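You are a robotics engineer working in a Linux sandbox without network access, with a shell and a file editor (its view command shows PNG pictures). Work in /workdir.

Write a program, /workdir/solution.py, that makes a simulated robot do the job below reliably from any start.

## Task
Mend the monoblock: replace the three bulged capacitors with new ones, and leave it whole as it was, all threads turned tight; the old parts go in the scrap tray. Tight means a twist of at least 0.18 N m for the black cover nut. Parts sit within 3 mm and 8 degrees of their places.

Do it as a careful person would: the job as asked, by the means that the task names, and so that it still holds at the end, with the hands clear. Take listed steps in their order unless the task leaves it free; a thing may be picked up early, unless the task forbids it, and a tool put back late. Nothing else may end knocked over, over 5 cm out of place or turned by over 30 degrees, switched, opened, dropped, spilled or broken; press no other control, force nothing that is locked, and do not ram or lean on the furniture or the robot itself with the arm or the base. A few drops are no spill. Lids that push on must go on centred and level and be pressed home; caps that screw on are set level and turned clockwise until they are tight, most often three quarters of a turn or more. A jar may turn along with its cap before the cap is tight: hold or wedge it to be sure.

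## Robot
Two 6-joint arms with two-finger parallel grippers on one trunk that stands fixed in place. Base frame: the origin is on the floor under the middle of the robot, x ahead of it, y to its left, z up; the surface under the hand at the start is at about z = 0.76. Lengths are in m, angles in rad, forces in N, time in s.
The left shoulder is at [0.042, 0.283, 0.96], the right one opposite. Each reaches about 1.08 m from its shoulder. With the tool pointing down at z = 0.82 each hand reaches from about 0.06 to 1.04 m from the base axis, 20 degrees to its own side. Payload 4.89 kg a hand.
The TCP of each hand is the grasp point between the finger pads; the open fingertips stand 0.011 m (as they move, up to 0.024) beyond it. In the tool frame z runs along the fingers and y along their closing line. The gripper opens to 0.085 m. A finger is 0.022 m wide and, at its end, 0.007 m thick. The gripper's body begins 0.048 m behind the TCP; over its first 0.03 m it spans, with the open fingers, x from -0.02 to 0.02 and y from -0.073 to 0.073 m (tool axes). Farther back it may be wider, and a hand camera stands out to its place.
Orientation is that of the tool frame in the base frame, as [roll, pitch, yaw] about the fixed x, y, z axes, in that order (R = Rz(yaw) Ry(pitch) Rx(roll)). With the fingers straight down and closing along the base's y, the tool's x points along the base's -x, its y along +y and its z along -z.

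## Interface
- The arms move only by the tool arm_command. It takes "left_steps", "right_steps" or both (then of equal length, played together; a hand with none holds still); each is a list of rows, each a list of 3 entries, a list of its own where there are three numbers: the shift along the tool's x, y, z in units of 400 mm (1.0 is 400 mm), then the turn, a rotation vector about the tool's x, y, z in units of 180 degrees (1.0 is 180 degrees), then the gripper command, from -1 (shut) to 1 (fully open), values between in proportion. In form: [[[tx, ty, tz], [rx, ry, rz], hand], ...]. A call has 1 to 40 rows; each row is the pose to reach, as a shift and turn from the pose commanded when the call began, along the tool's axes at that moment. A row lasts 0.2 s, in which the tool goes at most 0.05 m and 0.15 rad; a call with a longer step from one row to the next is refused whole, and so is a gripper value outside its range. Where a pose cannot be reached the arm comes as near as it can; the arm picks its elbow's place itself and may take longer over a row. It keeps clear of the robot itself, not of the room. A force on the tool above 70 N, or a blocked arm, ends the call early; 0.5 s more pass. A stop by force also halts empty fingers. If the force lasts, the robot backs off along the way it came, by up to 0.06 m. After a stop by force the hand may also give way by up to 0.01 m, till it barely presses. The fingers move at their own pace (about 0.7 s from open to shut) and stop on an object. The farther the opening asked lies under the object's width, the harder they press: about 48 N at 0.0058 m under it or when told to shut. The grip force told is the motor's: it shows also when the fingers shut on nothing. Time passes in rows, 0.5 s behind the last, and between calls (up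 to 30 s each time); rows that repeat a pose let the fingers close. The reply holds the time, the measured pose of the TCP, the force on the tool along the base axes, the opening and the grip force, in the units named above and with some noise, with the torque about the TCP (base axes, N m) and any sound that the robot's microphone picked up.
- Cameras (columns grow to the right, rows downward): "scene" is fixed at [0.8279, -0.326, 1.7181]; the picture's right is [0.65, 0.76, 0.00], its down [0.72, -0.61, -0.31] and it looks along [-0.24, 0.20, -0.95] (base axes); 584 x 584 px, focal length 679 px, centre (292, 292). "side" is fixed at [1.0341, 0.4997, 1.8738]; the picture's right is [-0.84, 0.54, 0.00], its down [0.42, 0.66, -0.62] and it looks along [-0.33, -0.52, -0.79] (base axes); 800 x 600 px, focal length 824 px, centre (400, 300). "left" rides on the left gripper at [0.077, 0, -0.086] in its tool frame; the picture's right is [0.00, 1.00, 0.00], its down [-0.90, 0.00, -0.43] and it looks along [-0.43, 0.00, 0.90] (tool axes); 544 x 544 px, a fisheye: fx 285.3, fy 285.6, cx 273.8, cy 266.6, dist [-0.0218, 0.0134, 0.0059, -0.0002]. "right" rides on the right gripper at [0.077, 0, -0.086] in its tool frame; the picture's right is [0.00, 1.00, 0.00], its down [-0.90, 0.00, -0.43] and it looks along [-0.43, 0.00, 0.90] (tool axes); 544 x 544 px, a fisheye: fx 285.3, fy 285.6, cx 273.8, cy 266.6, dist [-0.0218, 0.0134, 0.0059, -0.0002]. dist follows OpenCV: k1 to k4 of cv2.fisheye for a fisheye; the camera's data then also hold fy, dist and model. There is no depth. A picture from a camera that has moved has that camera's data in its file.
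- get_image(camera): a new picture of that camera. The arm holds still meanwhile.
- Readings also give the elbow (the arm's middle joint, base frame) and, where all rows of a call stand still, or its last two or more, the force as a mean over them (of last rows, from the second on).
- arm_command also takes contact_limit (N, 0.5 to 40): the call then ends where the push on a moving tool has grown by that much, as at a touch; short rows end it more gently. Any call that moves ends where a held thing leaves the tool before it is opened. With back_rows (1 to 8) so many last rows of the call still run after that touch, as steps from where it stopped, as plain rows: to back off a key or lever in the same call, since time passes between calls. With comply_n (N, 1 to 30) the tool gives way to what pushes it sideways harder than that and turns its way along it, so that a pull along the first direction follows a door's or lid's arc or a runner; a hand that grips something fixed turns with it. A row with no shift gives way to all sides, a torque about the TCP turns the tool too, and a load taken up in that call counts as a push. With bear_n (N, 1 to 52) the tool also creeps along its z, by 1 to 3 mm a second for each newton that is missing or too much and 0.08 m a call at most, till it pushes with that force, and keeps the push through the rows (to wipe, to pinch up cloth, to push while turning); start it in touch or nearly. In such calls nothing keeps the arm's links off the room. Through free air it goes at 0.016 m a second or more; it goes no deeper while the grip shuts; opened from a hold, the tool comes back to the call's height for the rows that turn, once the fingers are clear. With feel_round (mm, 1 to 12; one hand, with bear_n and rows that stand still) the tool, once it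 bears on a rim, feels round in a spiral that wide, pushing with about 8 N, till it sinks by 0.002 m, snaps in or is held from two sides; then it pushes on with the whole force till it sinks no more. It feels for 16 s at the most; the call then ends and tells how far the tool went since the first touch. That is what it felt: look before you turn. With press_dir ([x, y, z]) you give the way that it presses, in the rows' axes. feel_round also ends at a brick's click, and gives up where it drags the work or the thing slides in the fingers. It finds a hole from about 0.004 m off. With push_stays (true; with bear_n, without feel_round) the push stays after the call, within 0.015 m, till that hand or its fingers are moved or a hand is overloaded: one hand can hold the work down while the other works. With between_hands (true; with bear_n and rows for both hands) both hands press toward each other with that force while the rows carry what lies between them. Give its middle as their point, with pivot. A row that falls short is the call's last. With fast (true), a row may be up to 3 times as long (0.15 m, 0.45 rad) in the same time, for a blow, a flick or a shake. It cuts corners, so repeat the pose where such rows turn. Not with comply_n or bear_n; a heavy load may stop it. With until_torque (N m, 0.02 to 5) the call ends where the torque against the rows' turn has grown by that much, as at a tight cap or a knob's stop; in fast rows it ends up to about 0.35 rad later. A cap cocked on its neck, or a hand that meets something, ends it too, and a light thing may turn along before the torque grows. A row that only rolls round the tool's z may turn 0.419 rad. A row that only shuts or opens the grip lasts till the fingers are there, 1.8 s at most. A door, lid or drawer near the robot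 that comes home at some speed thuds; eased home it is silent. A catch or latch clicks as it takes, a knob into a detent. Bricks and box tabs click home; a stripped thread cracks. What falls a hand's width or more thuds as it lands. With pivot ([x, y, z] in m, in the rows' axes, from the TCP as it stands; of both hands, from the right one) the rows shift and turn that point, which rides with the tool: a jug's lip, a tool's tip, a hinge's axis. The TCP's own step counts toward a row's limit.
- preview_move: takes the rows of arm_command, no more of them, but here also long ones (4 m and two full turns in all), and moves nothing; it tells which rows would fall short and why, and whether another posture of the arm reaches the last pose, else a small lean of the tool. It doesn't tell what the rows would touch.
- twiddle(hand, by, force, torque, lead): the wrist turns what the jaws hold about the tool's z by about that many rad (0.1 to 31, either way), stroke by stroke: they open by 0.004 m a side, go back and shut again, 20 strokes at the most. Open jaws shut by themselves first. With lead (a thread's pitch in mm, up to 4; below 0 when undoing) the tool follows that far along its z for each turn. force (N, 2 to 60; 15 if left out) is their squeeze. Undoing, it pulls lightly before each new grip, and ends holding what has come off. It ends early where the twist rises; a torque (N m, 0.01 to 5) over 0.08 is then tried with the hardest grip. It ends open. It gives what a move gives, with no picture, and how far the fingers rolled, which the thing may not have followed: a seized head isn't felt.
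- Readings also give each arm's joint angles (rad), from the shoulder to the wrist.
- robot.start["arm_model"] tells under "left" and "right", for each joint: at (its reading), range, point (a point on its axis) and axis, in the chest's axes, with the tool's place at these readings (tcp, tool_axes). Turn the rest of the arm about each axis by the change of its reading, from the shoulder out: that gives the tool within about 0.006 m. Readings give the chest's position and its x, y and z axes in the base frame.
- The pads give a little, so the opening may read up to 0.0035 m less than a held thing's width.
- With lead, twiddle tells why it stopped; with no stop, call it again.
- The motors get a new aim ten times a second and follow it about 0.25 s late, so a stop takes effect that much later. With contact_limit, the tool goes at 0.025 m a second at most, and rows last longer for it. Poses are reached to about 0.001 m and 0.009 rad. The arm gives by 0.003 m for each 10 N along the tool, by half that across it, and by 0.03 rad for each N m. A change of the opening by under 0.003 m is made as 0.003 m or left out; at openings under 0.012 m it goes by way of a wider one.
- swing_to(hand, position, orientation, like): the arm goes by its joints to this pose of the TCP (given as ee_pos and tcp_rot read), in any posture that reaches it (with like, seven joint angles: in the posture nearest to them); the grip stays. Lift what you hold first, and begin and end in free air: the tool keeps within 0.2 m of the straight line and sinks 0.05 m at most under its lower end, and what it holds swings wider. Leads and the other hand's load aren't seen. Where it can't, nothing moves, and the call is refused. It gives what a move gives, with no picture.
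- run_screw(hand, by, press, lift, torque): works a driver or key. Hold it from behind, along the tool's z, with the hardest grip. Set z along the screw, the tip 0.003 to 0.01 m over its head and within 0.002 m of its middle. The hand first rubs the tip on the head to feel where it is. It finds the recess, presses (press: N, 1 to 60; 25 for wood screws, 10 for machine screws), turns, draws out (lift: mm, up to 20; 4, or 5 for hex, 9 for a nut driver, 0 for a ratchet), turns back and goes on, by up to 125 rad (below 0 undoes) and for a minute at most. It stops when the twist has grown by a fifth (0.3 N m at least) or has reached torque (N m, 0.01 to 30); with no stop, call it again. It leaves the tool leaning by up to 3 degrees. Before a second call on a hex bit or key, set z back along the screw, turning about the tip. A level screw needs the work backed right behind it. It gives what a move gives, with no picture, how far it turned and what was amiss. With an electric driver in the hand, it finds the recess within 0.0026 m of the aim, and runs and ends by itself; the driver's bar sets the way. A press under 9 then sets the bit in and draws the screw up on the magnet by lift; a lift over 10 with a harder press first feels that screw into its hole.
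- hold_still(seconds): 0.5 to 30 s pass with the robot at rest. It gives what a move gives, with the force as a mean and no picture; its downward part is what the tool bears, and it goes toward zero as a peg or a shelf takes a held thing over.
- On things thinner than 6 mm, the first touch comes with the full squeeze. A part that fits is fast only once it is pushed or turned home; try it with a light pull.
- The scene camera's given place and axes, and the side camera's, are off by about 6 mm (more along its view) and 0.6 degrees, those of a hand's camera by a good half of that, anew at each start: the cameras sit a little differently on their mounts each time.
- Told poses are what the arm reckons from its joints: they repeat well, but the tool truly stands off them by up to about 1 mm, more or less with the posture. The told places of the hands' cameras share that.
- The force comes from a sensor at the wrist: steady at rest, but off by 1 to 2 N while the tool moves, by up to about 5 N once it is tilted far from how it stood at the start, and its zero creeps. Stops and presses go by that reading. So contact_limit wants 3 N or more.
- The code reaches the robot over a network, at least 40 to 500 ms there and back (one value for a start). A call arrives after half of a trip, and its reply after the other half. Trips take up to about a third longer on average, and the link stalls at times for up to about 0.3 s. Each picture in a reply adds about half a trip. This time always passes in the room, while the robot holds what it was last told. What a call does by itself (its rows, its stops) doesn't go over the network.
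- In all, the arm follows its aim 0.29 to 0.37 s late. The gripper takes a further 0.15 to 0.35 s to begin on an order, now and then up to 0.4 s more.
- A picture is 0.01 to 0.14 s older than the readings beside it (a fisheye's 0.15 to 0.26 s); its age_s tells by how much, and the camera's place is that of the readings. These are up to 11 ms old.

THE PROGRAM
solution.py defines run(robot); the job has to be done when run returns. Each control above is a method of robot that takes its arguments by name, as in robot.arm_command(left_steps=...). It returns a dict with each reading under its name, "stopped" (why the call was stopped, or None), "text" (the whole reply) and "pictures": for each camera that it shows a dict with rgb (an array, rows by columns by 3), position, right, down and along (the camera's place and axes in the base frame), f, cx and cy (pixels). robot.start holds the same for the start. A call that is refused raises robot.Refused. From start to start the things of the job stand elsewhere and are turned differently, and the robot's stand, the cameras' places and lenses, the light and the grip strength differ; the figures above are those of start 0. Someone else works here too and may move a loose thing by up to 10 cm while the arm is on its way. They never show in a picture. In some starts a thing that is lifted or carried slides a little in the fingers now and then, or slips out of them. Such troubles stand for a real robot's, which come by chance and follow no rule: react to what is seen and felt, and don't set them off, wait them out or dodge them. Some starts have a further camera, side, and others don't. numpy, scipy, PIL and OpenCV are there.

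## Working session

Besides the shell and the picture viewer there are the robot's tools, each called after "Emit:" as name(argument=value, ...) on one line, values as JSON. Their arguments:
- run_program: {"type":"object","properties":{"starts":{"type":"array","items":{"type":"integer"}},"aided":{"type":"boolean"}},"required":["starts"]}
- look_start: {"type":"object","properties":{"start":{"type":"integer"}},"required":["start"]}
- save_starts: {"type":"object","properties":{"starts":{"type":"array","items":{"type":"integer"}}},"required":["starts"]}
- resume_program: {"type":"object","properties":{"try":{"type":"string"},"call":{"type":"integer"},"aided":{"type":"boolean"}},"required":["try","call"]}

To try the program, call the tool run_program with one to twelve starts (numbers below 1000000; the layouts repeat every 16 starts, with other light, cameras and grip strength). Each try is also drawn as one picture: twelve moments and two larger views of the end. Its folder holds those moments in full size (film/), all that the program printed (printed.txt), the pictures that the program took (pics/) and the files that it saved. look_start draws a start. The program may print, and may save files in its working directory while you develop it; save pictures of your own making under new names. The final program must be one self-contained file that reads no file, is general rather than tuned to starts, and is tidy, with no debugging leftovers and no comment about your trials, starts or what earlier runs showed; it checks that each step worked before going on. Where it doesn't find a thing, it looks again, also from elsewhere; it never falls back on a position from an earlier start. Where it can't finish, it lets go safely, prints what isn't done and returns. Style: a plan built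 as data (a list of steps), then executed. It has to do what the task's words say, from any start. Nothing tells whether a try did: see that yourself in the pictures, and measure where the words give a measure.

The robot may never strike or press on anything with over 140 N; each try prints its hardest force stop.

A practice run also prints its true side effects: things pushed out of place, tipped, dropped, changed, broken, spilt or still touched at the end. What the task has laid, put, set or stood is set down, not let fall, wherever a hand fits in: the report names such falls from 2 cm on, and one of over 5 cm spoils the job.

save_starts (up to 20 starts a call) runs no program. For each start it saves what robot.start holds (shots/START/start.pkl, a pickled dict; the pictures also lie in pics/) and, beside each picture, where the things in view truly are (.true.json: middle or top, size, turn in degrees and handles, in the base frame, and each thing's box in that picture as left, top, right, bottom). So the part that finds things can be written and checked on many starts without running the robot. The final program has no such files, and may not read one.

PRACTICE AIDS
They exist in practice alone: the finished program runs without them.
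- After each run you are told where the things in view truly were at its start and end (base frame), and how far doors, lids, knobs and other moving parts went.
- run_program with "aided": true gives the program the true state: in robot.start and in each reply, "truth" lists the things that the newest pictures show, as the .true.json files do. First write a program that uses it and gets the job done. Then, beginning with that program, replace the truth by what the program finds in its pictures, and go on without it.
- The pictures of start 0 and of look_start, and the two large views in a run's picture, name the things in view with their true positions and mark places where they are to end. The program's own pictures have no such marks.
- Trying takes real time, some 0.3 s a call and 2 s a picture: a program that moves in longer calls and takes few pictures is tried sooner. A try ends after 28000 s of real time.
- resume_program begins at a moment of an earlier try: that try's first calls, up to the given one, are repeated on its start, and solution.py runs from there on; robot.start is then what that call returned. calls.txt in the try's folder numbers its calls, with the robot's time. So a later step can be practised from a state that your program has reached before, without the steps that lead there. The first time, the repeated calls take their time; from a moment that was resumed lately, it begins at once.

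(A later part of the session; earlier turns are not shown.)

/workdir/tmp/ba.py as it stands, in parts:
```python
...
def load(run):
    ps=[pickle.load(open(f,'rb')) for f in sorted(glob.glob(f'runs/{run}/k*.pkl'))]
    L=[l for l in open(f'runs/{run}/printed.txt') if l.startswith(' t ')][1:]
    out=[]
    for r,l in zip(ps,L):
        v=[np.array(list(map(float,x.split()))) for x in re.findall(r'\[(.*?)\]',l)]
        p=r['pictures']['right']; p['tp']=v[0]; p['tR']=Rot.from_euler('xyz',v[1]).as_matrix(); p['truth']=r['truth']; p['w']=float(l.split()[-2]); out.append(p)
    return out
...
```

View /workdir/tmp/a.jpg

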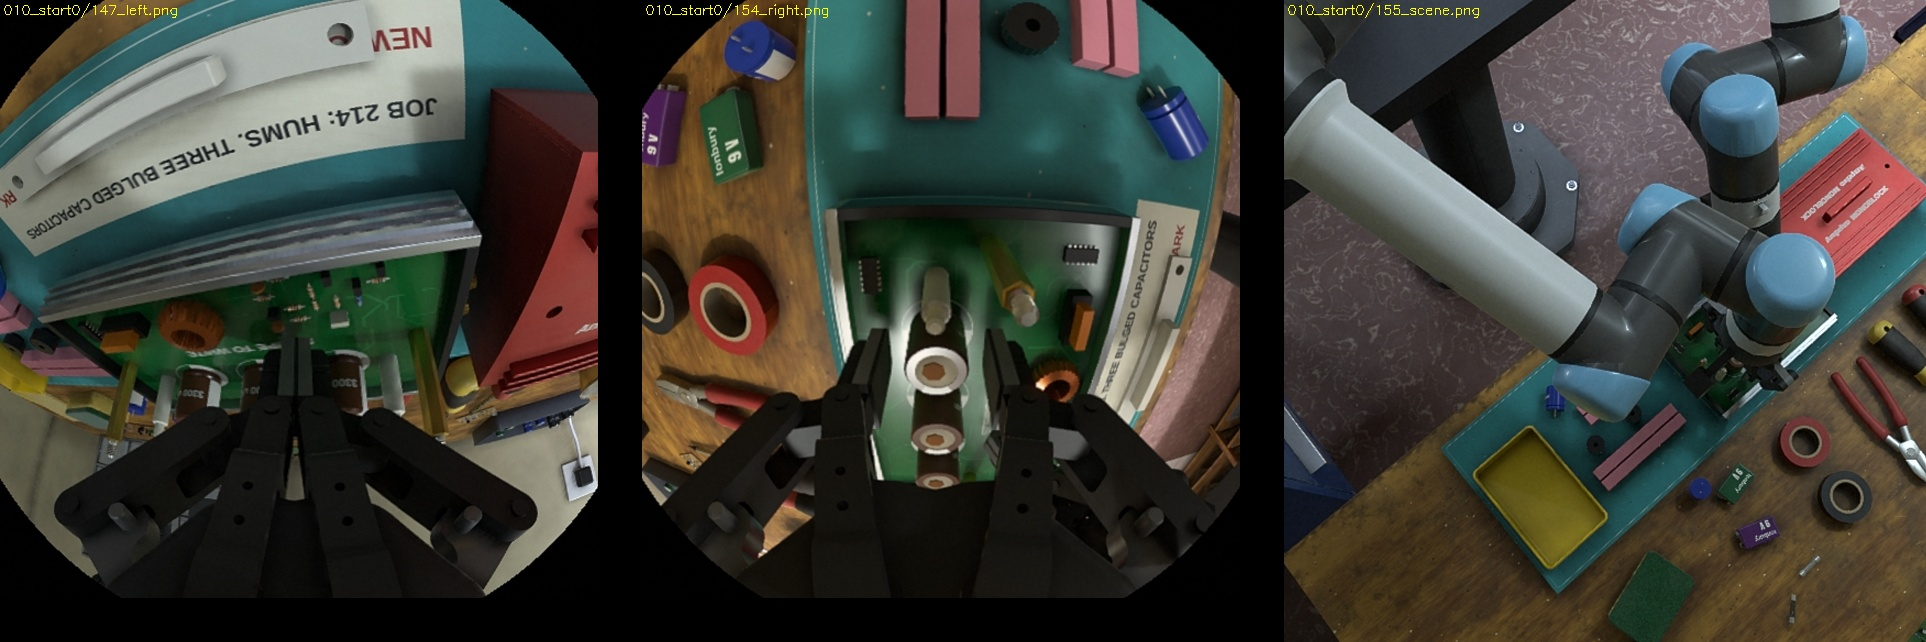

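View /workdir/tmp/b.jpg

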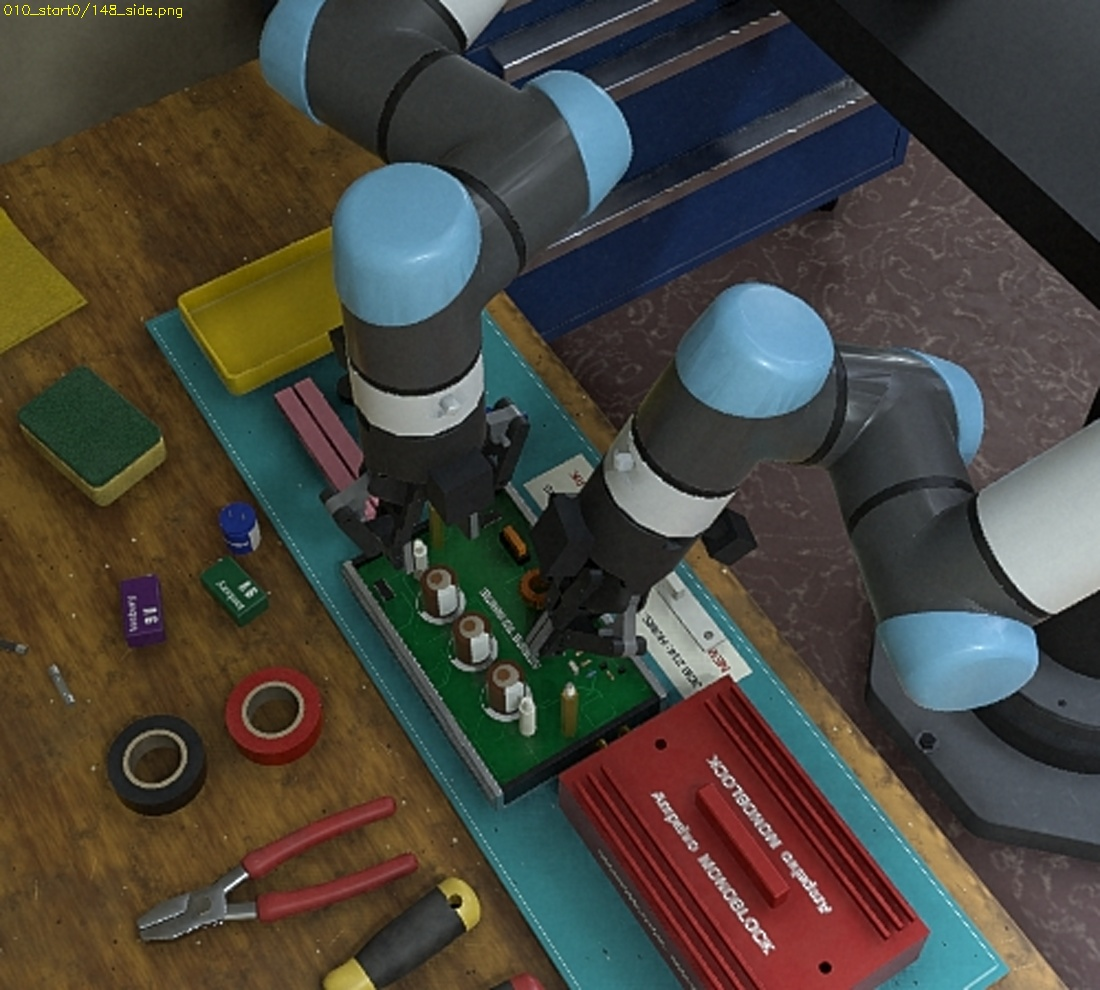

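```bash
cd /workdir; ls; ls dev tmp runs; cat dev/lib0.py; cat tmp/m.py; cat tmp/ba.py
```

```text
dev
pics
runs
shots
solution.py
start0
tmp
dev:
lib0.py

runs:
002_start0
003_start0
004_start0
005_start0
006_start0
007_start0
008_start0
009_start0
009_start11
009_start2
009_start7
010_start0

tmp:
X.pkl
a.jpg
a.png
b.jpg
ba.py
ba2.py
m.py
m_left0.jpg
m_left1.jpg
m_right0.jpg
m_right1.jpg
m_scene0.jpg
m_scene1.jpg
mont.py
tab.py
import numpy as np, cv2, pickle, time
from scipy.spatial.transform import Rotation as Rot
np.set_printoptions(precision=4,suppress=True)
def down(yaw=0.0, tilt=0.0):
    """tool pointing down; yaw about base z; tilt about tool y"""
    return Rot.from_euler('z', yaw).as_matrix() @ np.diag([-1.0, 1, -1]) @ Rot.from_euler('y', tilt).as_matrix()

def gcmd(w): return float(np.clip(w/0.085*2-1,-1,1))

class Arm:
    def __init__(s, robot, side):
        s.r=robot; s.side=side; s.last=robot.start; s.g=gcmd(robot.start[side+'_grip_width'])
        if robot.start[side+'_grip_force']>5: s.g=-1
        s.sync()
    def sync(s):
        s.p=np.array(s.last[s.side+'_ee_pos']); s.R=Rot.from_euler('xyz',s.last[s.side+'_tcp_rot']).as_matrix()
    def yawtilt(s):
        q=s.get('joint angles'); guess=(q[0]-q[6]) if s.side=='right' else (q[6]-q[0])
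        y=s.R[:,1]; yaw=np.arctan2(-y[0],y[1]); yaw=guess+(yaw-guess+np.pi)%(2*np.pi)-np.pi
        tilt=Rot.from_matrix(down(yaw).T@s.R).as_rotvec()[1]
        return yaw,tilt
    def get(s,k): return np.array(s.last[s.side+'_'+k])
    def show(s,tag=''):
        r=s.last
        print(tag,'t',r['t'],'p',s.get('ee_pos'),'rot',s.get('tcp_rot'),'F',s.get('force'),'T',s.get('ft_torque'),'w',s.get('grip_width'),s.get('grip_force'))
        extra=[l for l in r['text'].split('\n') if not l.startswith(('left_','right_','t:','chest','right joints','left joints'))]
        if extra: print('    ',extra)
    def move(s,p=None,yaw=None,tilt=None,w=None,step=0.04,rstep=0.13,hold=0,tag='',**kw):
        p=s.p if p is None else np.array(p,float)
        y0,t0=s.yawtilt(); yaw=y0 if yaw is None else yaw; tilt=t0 if tilt is None else tilt
        if w is not None: s.g=gcmd(w)
        n=int(max(1,np.ceil(np.linalg.norm(p-s.p)/step),np.ceil(np.hypot(yaw-y0,tilt-t0)/rstep)))
        poses=[(s.p+(p-s.p)*i/n,down(y0+(yaw-y0)*i/n,t0+(tilt-t0)*i/n)) for i in range(1,n+1)]
        poses+=[poses[-1]]*hold
        k=20 if abs(yaw-y0)>2.8 else 40
        for i in range(0,len(poses),k):
            rows=[[list(s.R.T@(q-s.p)/0.4),list(Rot.from_matrix(s.R.T@Q).as_rotvec()/np.pi),s.g] for q,Q in poses[i:i+k]]
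            s.last=s.r.arm_command(**{s.side+'_steps':rows},**kw); s.p,s.R=poses[i:i+k][-1]
            s.show(tag)
            if 'out of reach' in s.last['text']: raise RuntimeError('reach')
            if s.last['stopped'] or kw.get('bear_n') or kw.get('comply_n'): s.sync(); break
        return s.last
    def fine(s,p,yaw=None,tilt=None,**k):
        p=np.array(p,float); s.move(p,yaw,tilt,hold=1,tag='  fine',**k)
        for i in range(2):
            e=p-s.get('ee_pos')
            if np.linalg.norm(e[:2])<0.00025: break
            s.move(s.p+e,hold=1,tag='  corr')
    def grip(s,w,tag='grip'):
        s.g=gcmd(w)
        s.last=s.r.arm_command(**{s.side+'_steps':[[[0,0,0],[0,0,0],s.g]]}); s.show(tag)
    def call(s,name,**kw):
        s.last=getattr(s.r,name)(hand=s.side,**kw); s.sync(); s.show(name); s.g=-1 if s.get('grip_force')>3 else gcmd(s.get('grip_width'))
    def pic(s,name,cam=None):
        r=s.r.get_image(camera=cam or s.side)
        r['read']={k:v for k,v in s.last.items() if k not in('pictures','truth')}
        pickle.dump(r,open(name+'.pkl','wb'))
        return r
def things(r,name): return [t for t in r['truth'] if t['name']==name]
def tr(r,words=('nut','cover','capac')):
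    for t in r['truth']:
        if any(w in t['name'] for w in words): print('      T',*t.values())
import cv2,numpy as np,sys
# usage: m.py out cols scale [crop x0,y0,x1,y1] files...
out=sys.argv[1]; cols=int(sys.argv[2]); sc=float(sys.argv[3]); a=sys.argv[4:]; crop=None
if ',' in a[0]: crop=list(map(int,a[0].split(','))); a=a[1:]
ims=[]
for f in a:
    im=cv2.imread(f)
    if crop: im=im[crop[1]:crop[3],crop[0]:crop[2]]
    im=cv2.resize(im,None,fx=sc,fy=sc,interpolation=cv2.INTER_CUBIC if sc>1 else cv2.INTER_AREA)
    cv2.putText(im,'/'.join(f.split('/')[-3:]).replace('pics/','')[-30:],(3,14),0,0.45,(0,255,255),1); ims.append(im)
h=max(i.shape[0] for i in ims); w=max(i.shape[1] for i in ims)
ims=[cv2.copyMakeBorder(i,0,h-i.shape[0],0,w-i.shape[1],0) for i in ims]
while len(ims)%cols: ims.append(np.zeros_like(ims[0]))
cv2.imwrite(out,np.vstack([np.hstack(ims[i:i+cols]) for i in range(0,len(ims),cols)]))
import pickle,glob,sys,numpy as np,cv2,time,re
from scipy.spatial.transform import Rotation as Rot
from scipy.optimize import least_squares
np.set_printoptions(precision=2,suppress=True,linewidth=150)
def axes(p): return Rot.from_matrix(np.stack([p['right'],p['down'],p['along']],1)).as_matrix()
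def proj(p,Pc):
    r=np.hypot(Pc[...,0],Pc[...,1])+1e-12; th=np.arctan2(r,Pc[...,2]); k=p['dist']; t2=th*th
    d=th*(1+t2*(k[0]+t2*(k[1]+t2*(k[2]+t2*k[3]))))/r
    return np.stack([p['cx']+p['f']*Pc[...,0]*d,p['cy']+p['fy']*Pc[...,1]*d],-1)
def unproj(p,uv):
    x=(uv[...,0]-p['cx'])/p['f']; y=(uv[...,1]-p['cy'])/p['fy']; rd=np.hypot(x,y)+1e-12; th=rd.copy(); k=p['dist']
    for i in range(8):
        t2=th*th; th=rd/(1+t2*(k[0]+t2*(k[1]+t2*(k[2]+t2*k[3]))))
    return np.stack([x/rd*np.sin(th),y/rd*np.sin(th),np.cos(th)],-1)
def load(run):
    ps=[pickle.load(open(f,'rb')) for f in sorted(glob.glob(f'runs/{run}/k*.pkl'))]
    L=[l for l in open(f'runs/{run}/printed.txt') if l.startswith(' t ')][1:]
    out=[]
    for r,l in zip(ps,L):
        v=[np.array(list(map(float,x.split()))) for x in re.findall(r'\[(.*?)\]',l)]
        p=r['pictures']['right']; p['tp']=v[0]; p['tR']=Rot.from_euler('xyz',v[1]).as_matrix(); p['truth']=r['truth']; p['w']=float(l.split()[-2]); out.append(p)
    return out
if __name__=='__main__':
  for run in ['009_start0','009_start2']:
    for p in load(run):
        print(p['tR'].T@(p['position']-p['tp'])*1000,np.degrees(Rot.from_matrix(p['tR'].T@axes(p)).as_euler('xyz')),p['age_s'])
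  ims=[]
  for run in ['009_start0','009_start2','009_start7','009_start11']:
    ps=load(run); ims.append(np.vstack([ps[0]['rgb'][:,:,::-1],ps[5]['rgb'][:,:,::-1]]))
  cv2.imwrite('tmp/a.jpg',cv2.resize(np.hstack(ims),None,fx=0.9,fy=0.9,interpolation=cv2.INTER_AREA))
```

```bash
cd /workdir; cat tmp/ba2.py; ls shots/0 shots/0/pics; python3 -c "
import json;d=json.load(open('shots/0/pics/000_scene.true.json'));print(json.dumps(d)[:6000])"
```

```text
import sys; sys.path.insert(0,'tmp')
from ba import *
def hand_mask(p):
    v,u=np.mgrid[:544,:544]
    m=(np.hypot(u-272,v-272)<315)
    m&=~((v>300)&(np.abs(u-272)>0)&(v>300+0*u))
    return m
def feats(p,z=0.768,res=0.0008,half=0.26):
    c=p['position']; n=int(2*half/res)
    c0=c[:2]+p['along'][:2]*0.08
    g=(np.arange(n)-n/2)*res
    X,Y=np.meshgrid(c0[0]+g,c0[1]+g,indexing='ij')
    P=np.stack([X,Y,np.full_like(X,z)],-1)
    uv=proj(p,(P-c)@axes(p)).astype(np.float32)
    im=cv2.remap(cv2.cvtColor(p['rgb'],cv2.COLOR_RGB2GRAY),uv[...,0],uv[...,1],cv2.INTER_CUBIC)
    m=cv2.remap(hand_mask(p).astype(np.uint8),uv[...,0],uv[...,1],cv2.INTER_NEAREST)
    k,d=cv2.SIFT_create(1500,contrastThreshold=0.015).detectAndCompute(im,m)
    q=np.array([x.pt for x in k])
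    W=np.stack([c0[0]+(q[:,1]-n/2)*res,c0[1]+(q[:,0]-n/2)*res,np.full(len(q),z)],-1)
    r=(W-c)@axes(p); r/=np.linalg.norm(r,axis=1)[:,None]
    return W,r,d,np.array([x.angle for x in k]),np.array([x.size for x in k])
def match(A,B):
    m=cv2.BFMatcher().knnMatch(A[2],B[2],k=2)
    m=np.array([(a.queryIdx,a.trainIdx) for a,b in m if a.distance<0.8*b.distance])
    da=(A[3][m[:,0]]-B[3][m[:,1]]+180)%360-180
    ok=(np.linalg.norm(A[0][m[:,0]]-B[0][m[:,1]],axis=1)<0.03)&(np.abs(da)<20)&(A[4][m[:,0]]<12)
    return m[ok]
def solve(ps,F,M,idx,prior=True):
    pairs=[(i,j) for (i,j) in M if i in idx and j in idx]
    def res(x):
        dR=Rot.from_rotvec(x[3:6]).as_matrix(); out=[]
        for i,j in pairs:
            m=M[i,j]
            ci=ps[i]['position']+ps[i]['A']@x[:3]; cj=ps[j]['position']+ps[j]['A']@x[:3]
            a=F[i][1][m[:,0]]@(ps[i]['A']@dR).T; b=F[j][1][m[:,1]]@(ps[j]['A']@dR).T
            t=(cj-ci); t/=np.linalg.norm(t)
            na=np.cross(t,a); nb=np.cross(t,b)
            out.append((na*b).sum(1)/np.sqrt((na**2).sum(1)+(nb**2).sum(1))*285)
        out.append(x[:3]/0.003*0.3); out.append(x[3:]/0.006*0.3)
        return np.concatenate(out)
    s=least_squares(res,np.zeros(6),loss='soft_l1',f_scale=0.5,x_scale=1e-3)
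    s=least_squares(res,s.x,loss='cauchy',f_scale=0.3,x_scale=1e-3)
    cov=np.linalg.inv(s.jac.T@s.jac)*0.3**2
    return s.x,np.median(np.abs(s.fun)),len(s.fun),np.sqrt(np.diag(cov))
if __name__=='__main__':
  X={}
  for run in ['009_start0','009_start2','009_start7','009_start11']:
    ps=load(run); t=time.time()
    for p in ps: p['A']=axes(p)
    F=[feats(p) for p in ps]
    M={(i,j):match(F[i],F[j]) for i in range(len(ps)) for j in range(i)}
    print(run,time.time()-t,[len(f[0]) for f in F],[len(M[j,0]) for j in range(1,11)])
    for idx in [range(11),[0,1,2,3],[0,1,2,3,4,5,6],[0,1,2,7,8],[1,2,7,9],[1,2,5,8,9]]:
        x,med,n,sd=solve(ps,F,M,idx)
        T=ps[0]['tR'].T@ps[0]['A']
        print(list(idx),T@x[:3]*1000,np.degrees(T@x[3:]),round(med,3),n,sd[:3]*1000)
        if len(idx)==11: X[run]=x
  pickle.dump(X,open('tmp/X.pkl','wb'))
shots/0:
pics
start.pkl

shots/0/pics:
000_left.json
000_left.png
000_left.true.json
000_right.json
000_right.png
000_right.true.json
000_scene.json
000_scene.png
000_scene.true.json
000_side.json
000_side.png
000_side.true.json
{"time_s": 0.0, "things": [{"name": "finned cover", "centre": [0.738, -0.01, 0.835], "size": [0.2, 0.13, 0.066], "yaw": -90.0, "tilt": 0, "foot_top_z": [0.802, 0.868], "box": [337, 211, 513, 380]}, {"name": "new capacitor", "centre": [0.645, -0.253, 0.784], "size": [0.025, 0.025, 0.037], "yaw": 47.0, "tilt": 90, "foot_top_z": [0.772, 0.797], "box": [237, 350, 256, 378]}, {"name": "new capacitor", "centre": [0.845, -0.19, 0.778], "size": [0.025, 0.025, 0.037], "yaw": -49.0, "tilt": 180, "foot_top_z": [0.76, 0.797], "box": [367, 434, 388, 455]}, {"name": "new capacitor", "centre": [0.646, -0.162, 0.784], "size": [0.025, 0.025, 0.037], "yaw": 46.0, "tilt": 90, "foot_top_z": [0.772, 0.797], "box": [287, 308,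 305, 337]}, {"name": "black cover nut", "centre": [0.738, 0.073, 0.855], "size": [0.024, 0.024, 0.014], "yaw": -90.0, "tilt": 0, "foot_top_z": [0.848, 0.862], "box": [462, 239, 481, 258]}, {"name": "black cover nut", "centre": [0.738, -0.093, 0.855], "size": [0.024, 0.024, 0.014], "yaw": -90.0, "tilt": 0, "foot_top_z": [0.848, 0.862], "box": [373, 317, 392, 337]}, {"name": "scrap tray", "top": [0.723, -0.342, 0.776], "size": [0.086, 0.14], "yaw": -90.0}, {"name": "scrap tray", "centre": [0.723, -0.342, 0.784], "size": [0.095, 0.15, 0.025], "yaw": -90.0, "tilt": 0, "foot_top_z": [0.772, 0.797], "box": [172, 387, 294, 517]}, {"name": "monoblock chassis", "centre": [0.738, -0.007, 0.813], "size": [0.207, 0.13, 0.083], "yaw": -90.0, "tilt": 0, "foot_top_z": [0.772, 0.855], "box": [336, 247, 503, 383]}, {"name": "teal job board", "centre": [0.708, -0.03, 0.772], "size": [0.74, 0.23, 0.025], "yaw": -90.0, "tilt": 0, "foot_top_z": [0.76, 0.785], "box": [143, 101, 584, 540]}, {"name": "cross screwdriver", "centre": [0.94, 0.19, 0.775], "size": [0.204, 0.034, 0.031], "yaw": -6.0, "tilt": 0, "foot_top_z": [0.76, 0.791], "handles": [[0.884, 0.196, 0.775]], "box": [561, 258, 584, 300]}, {"name": "flat screwdriver", "centre": [0.95, 0.135, 0.775], "size": [0.214, 0.034, 0.031], "yaw": 5.0, "tilt": 0, "foot_top_z": [0.76, 0.791], "handles": [[0.89, 0.13, 0.775]], "box": [530, 291, 584, 351]}, {"name": "sponge", "centre": [0.9, -0.32, 0.776], "corners": [[0.94, -0.356, 0.763], [0.917, -0.269, 0.763], [0.859, -0.285, 0.763], [0.883, -0.371, 0.789]], "top_z": 0.792, "box": [295, 501, 373, 584]}, {"name": "steel parts dish", "centre": [0.92, 0.37, 0.781], "size": [0.15, 0.146, 0.042], "yaw": -90.0, "tilt": 0, "foot_top_z": [0.76, 0.802]}, {"name": "pliers", "centre": [0.94, 0.042, 0.768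], "size": [0.173, 0.04, 0.016], "yaw": -10.0, "tilt": 1, "foot_top_z": [0.758, 0.777], "handles": [[0.901, 0.057, 0.767]], "box": [497, 338, 584, 430]}, {"name": "insulating tape", "centre": [0.89, -0.05, 0.769], "size": [0.062, 0.062, 0.019], "yaw": -90.0, "tilt": 0, "foot_top_z": [0.76, 0.779], "box": [449, 379, 497, 426]}]}
```

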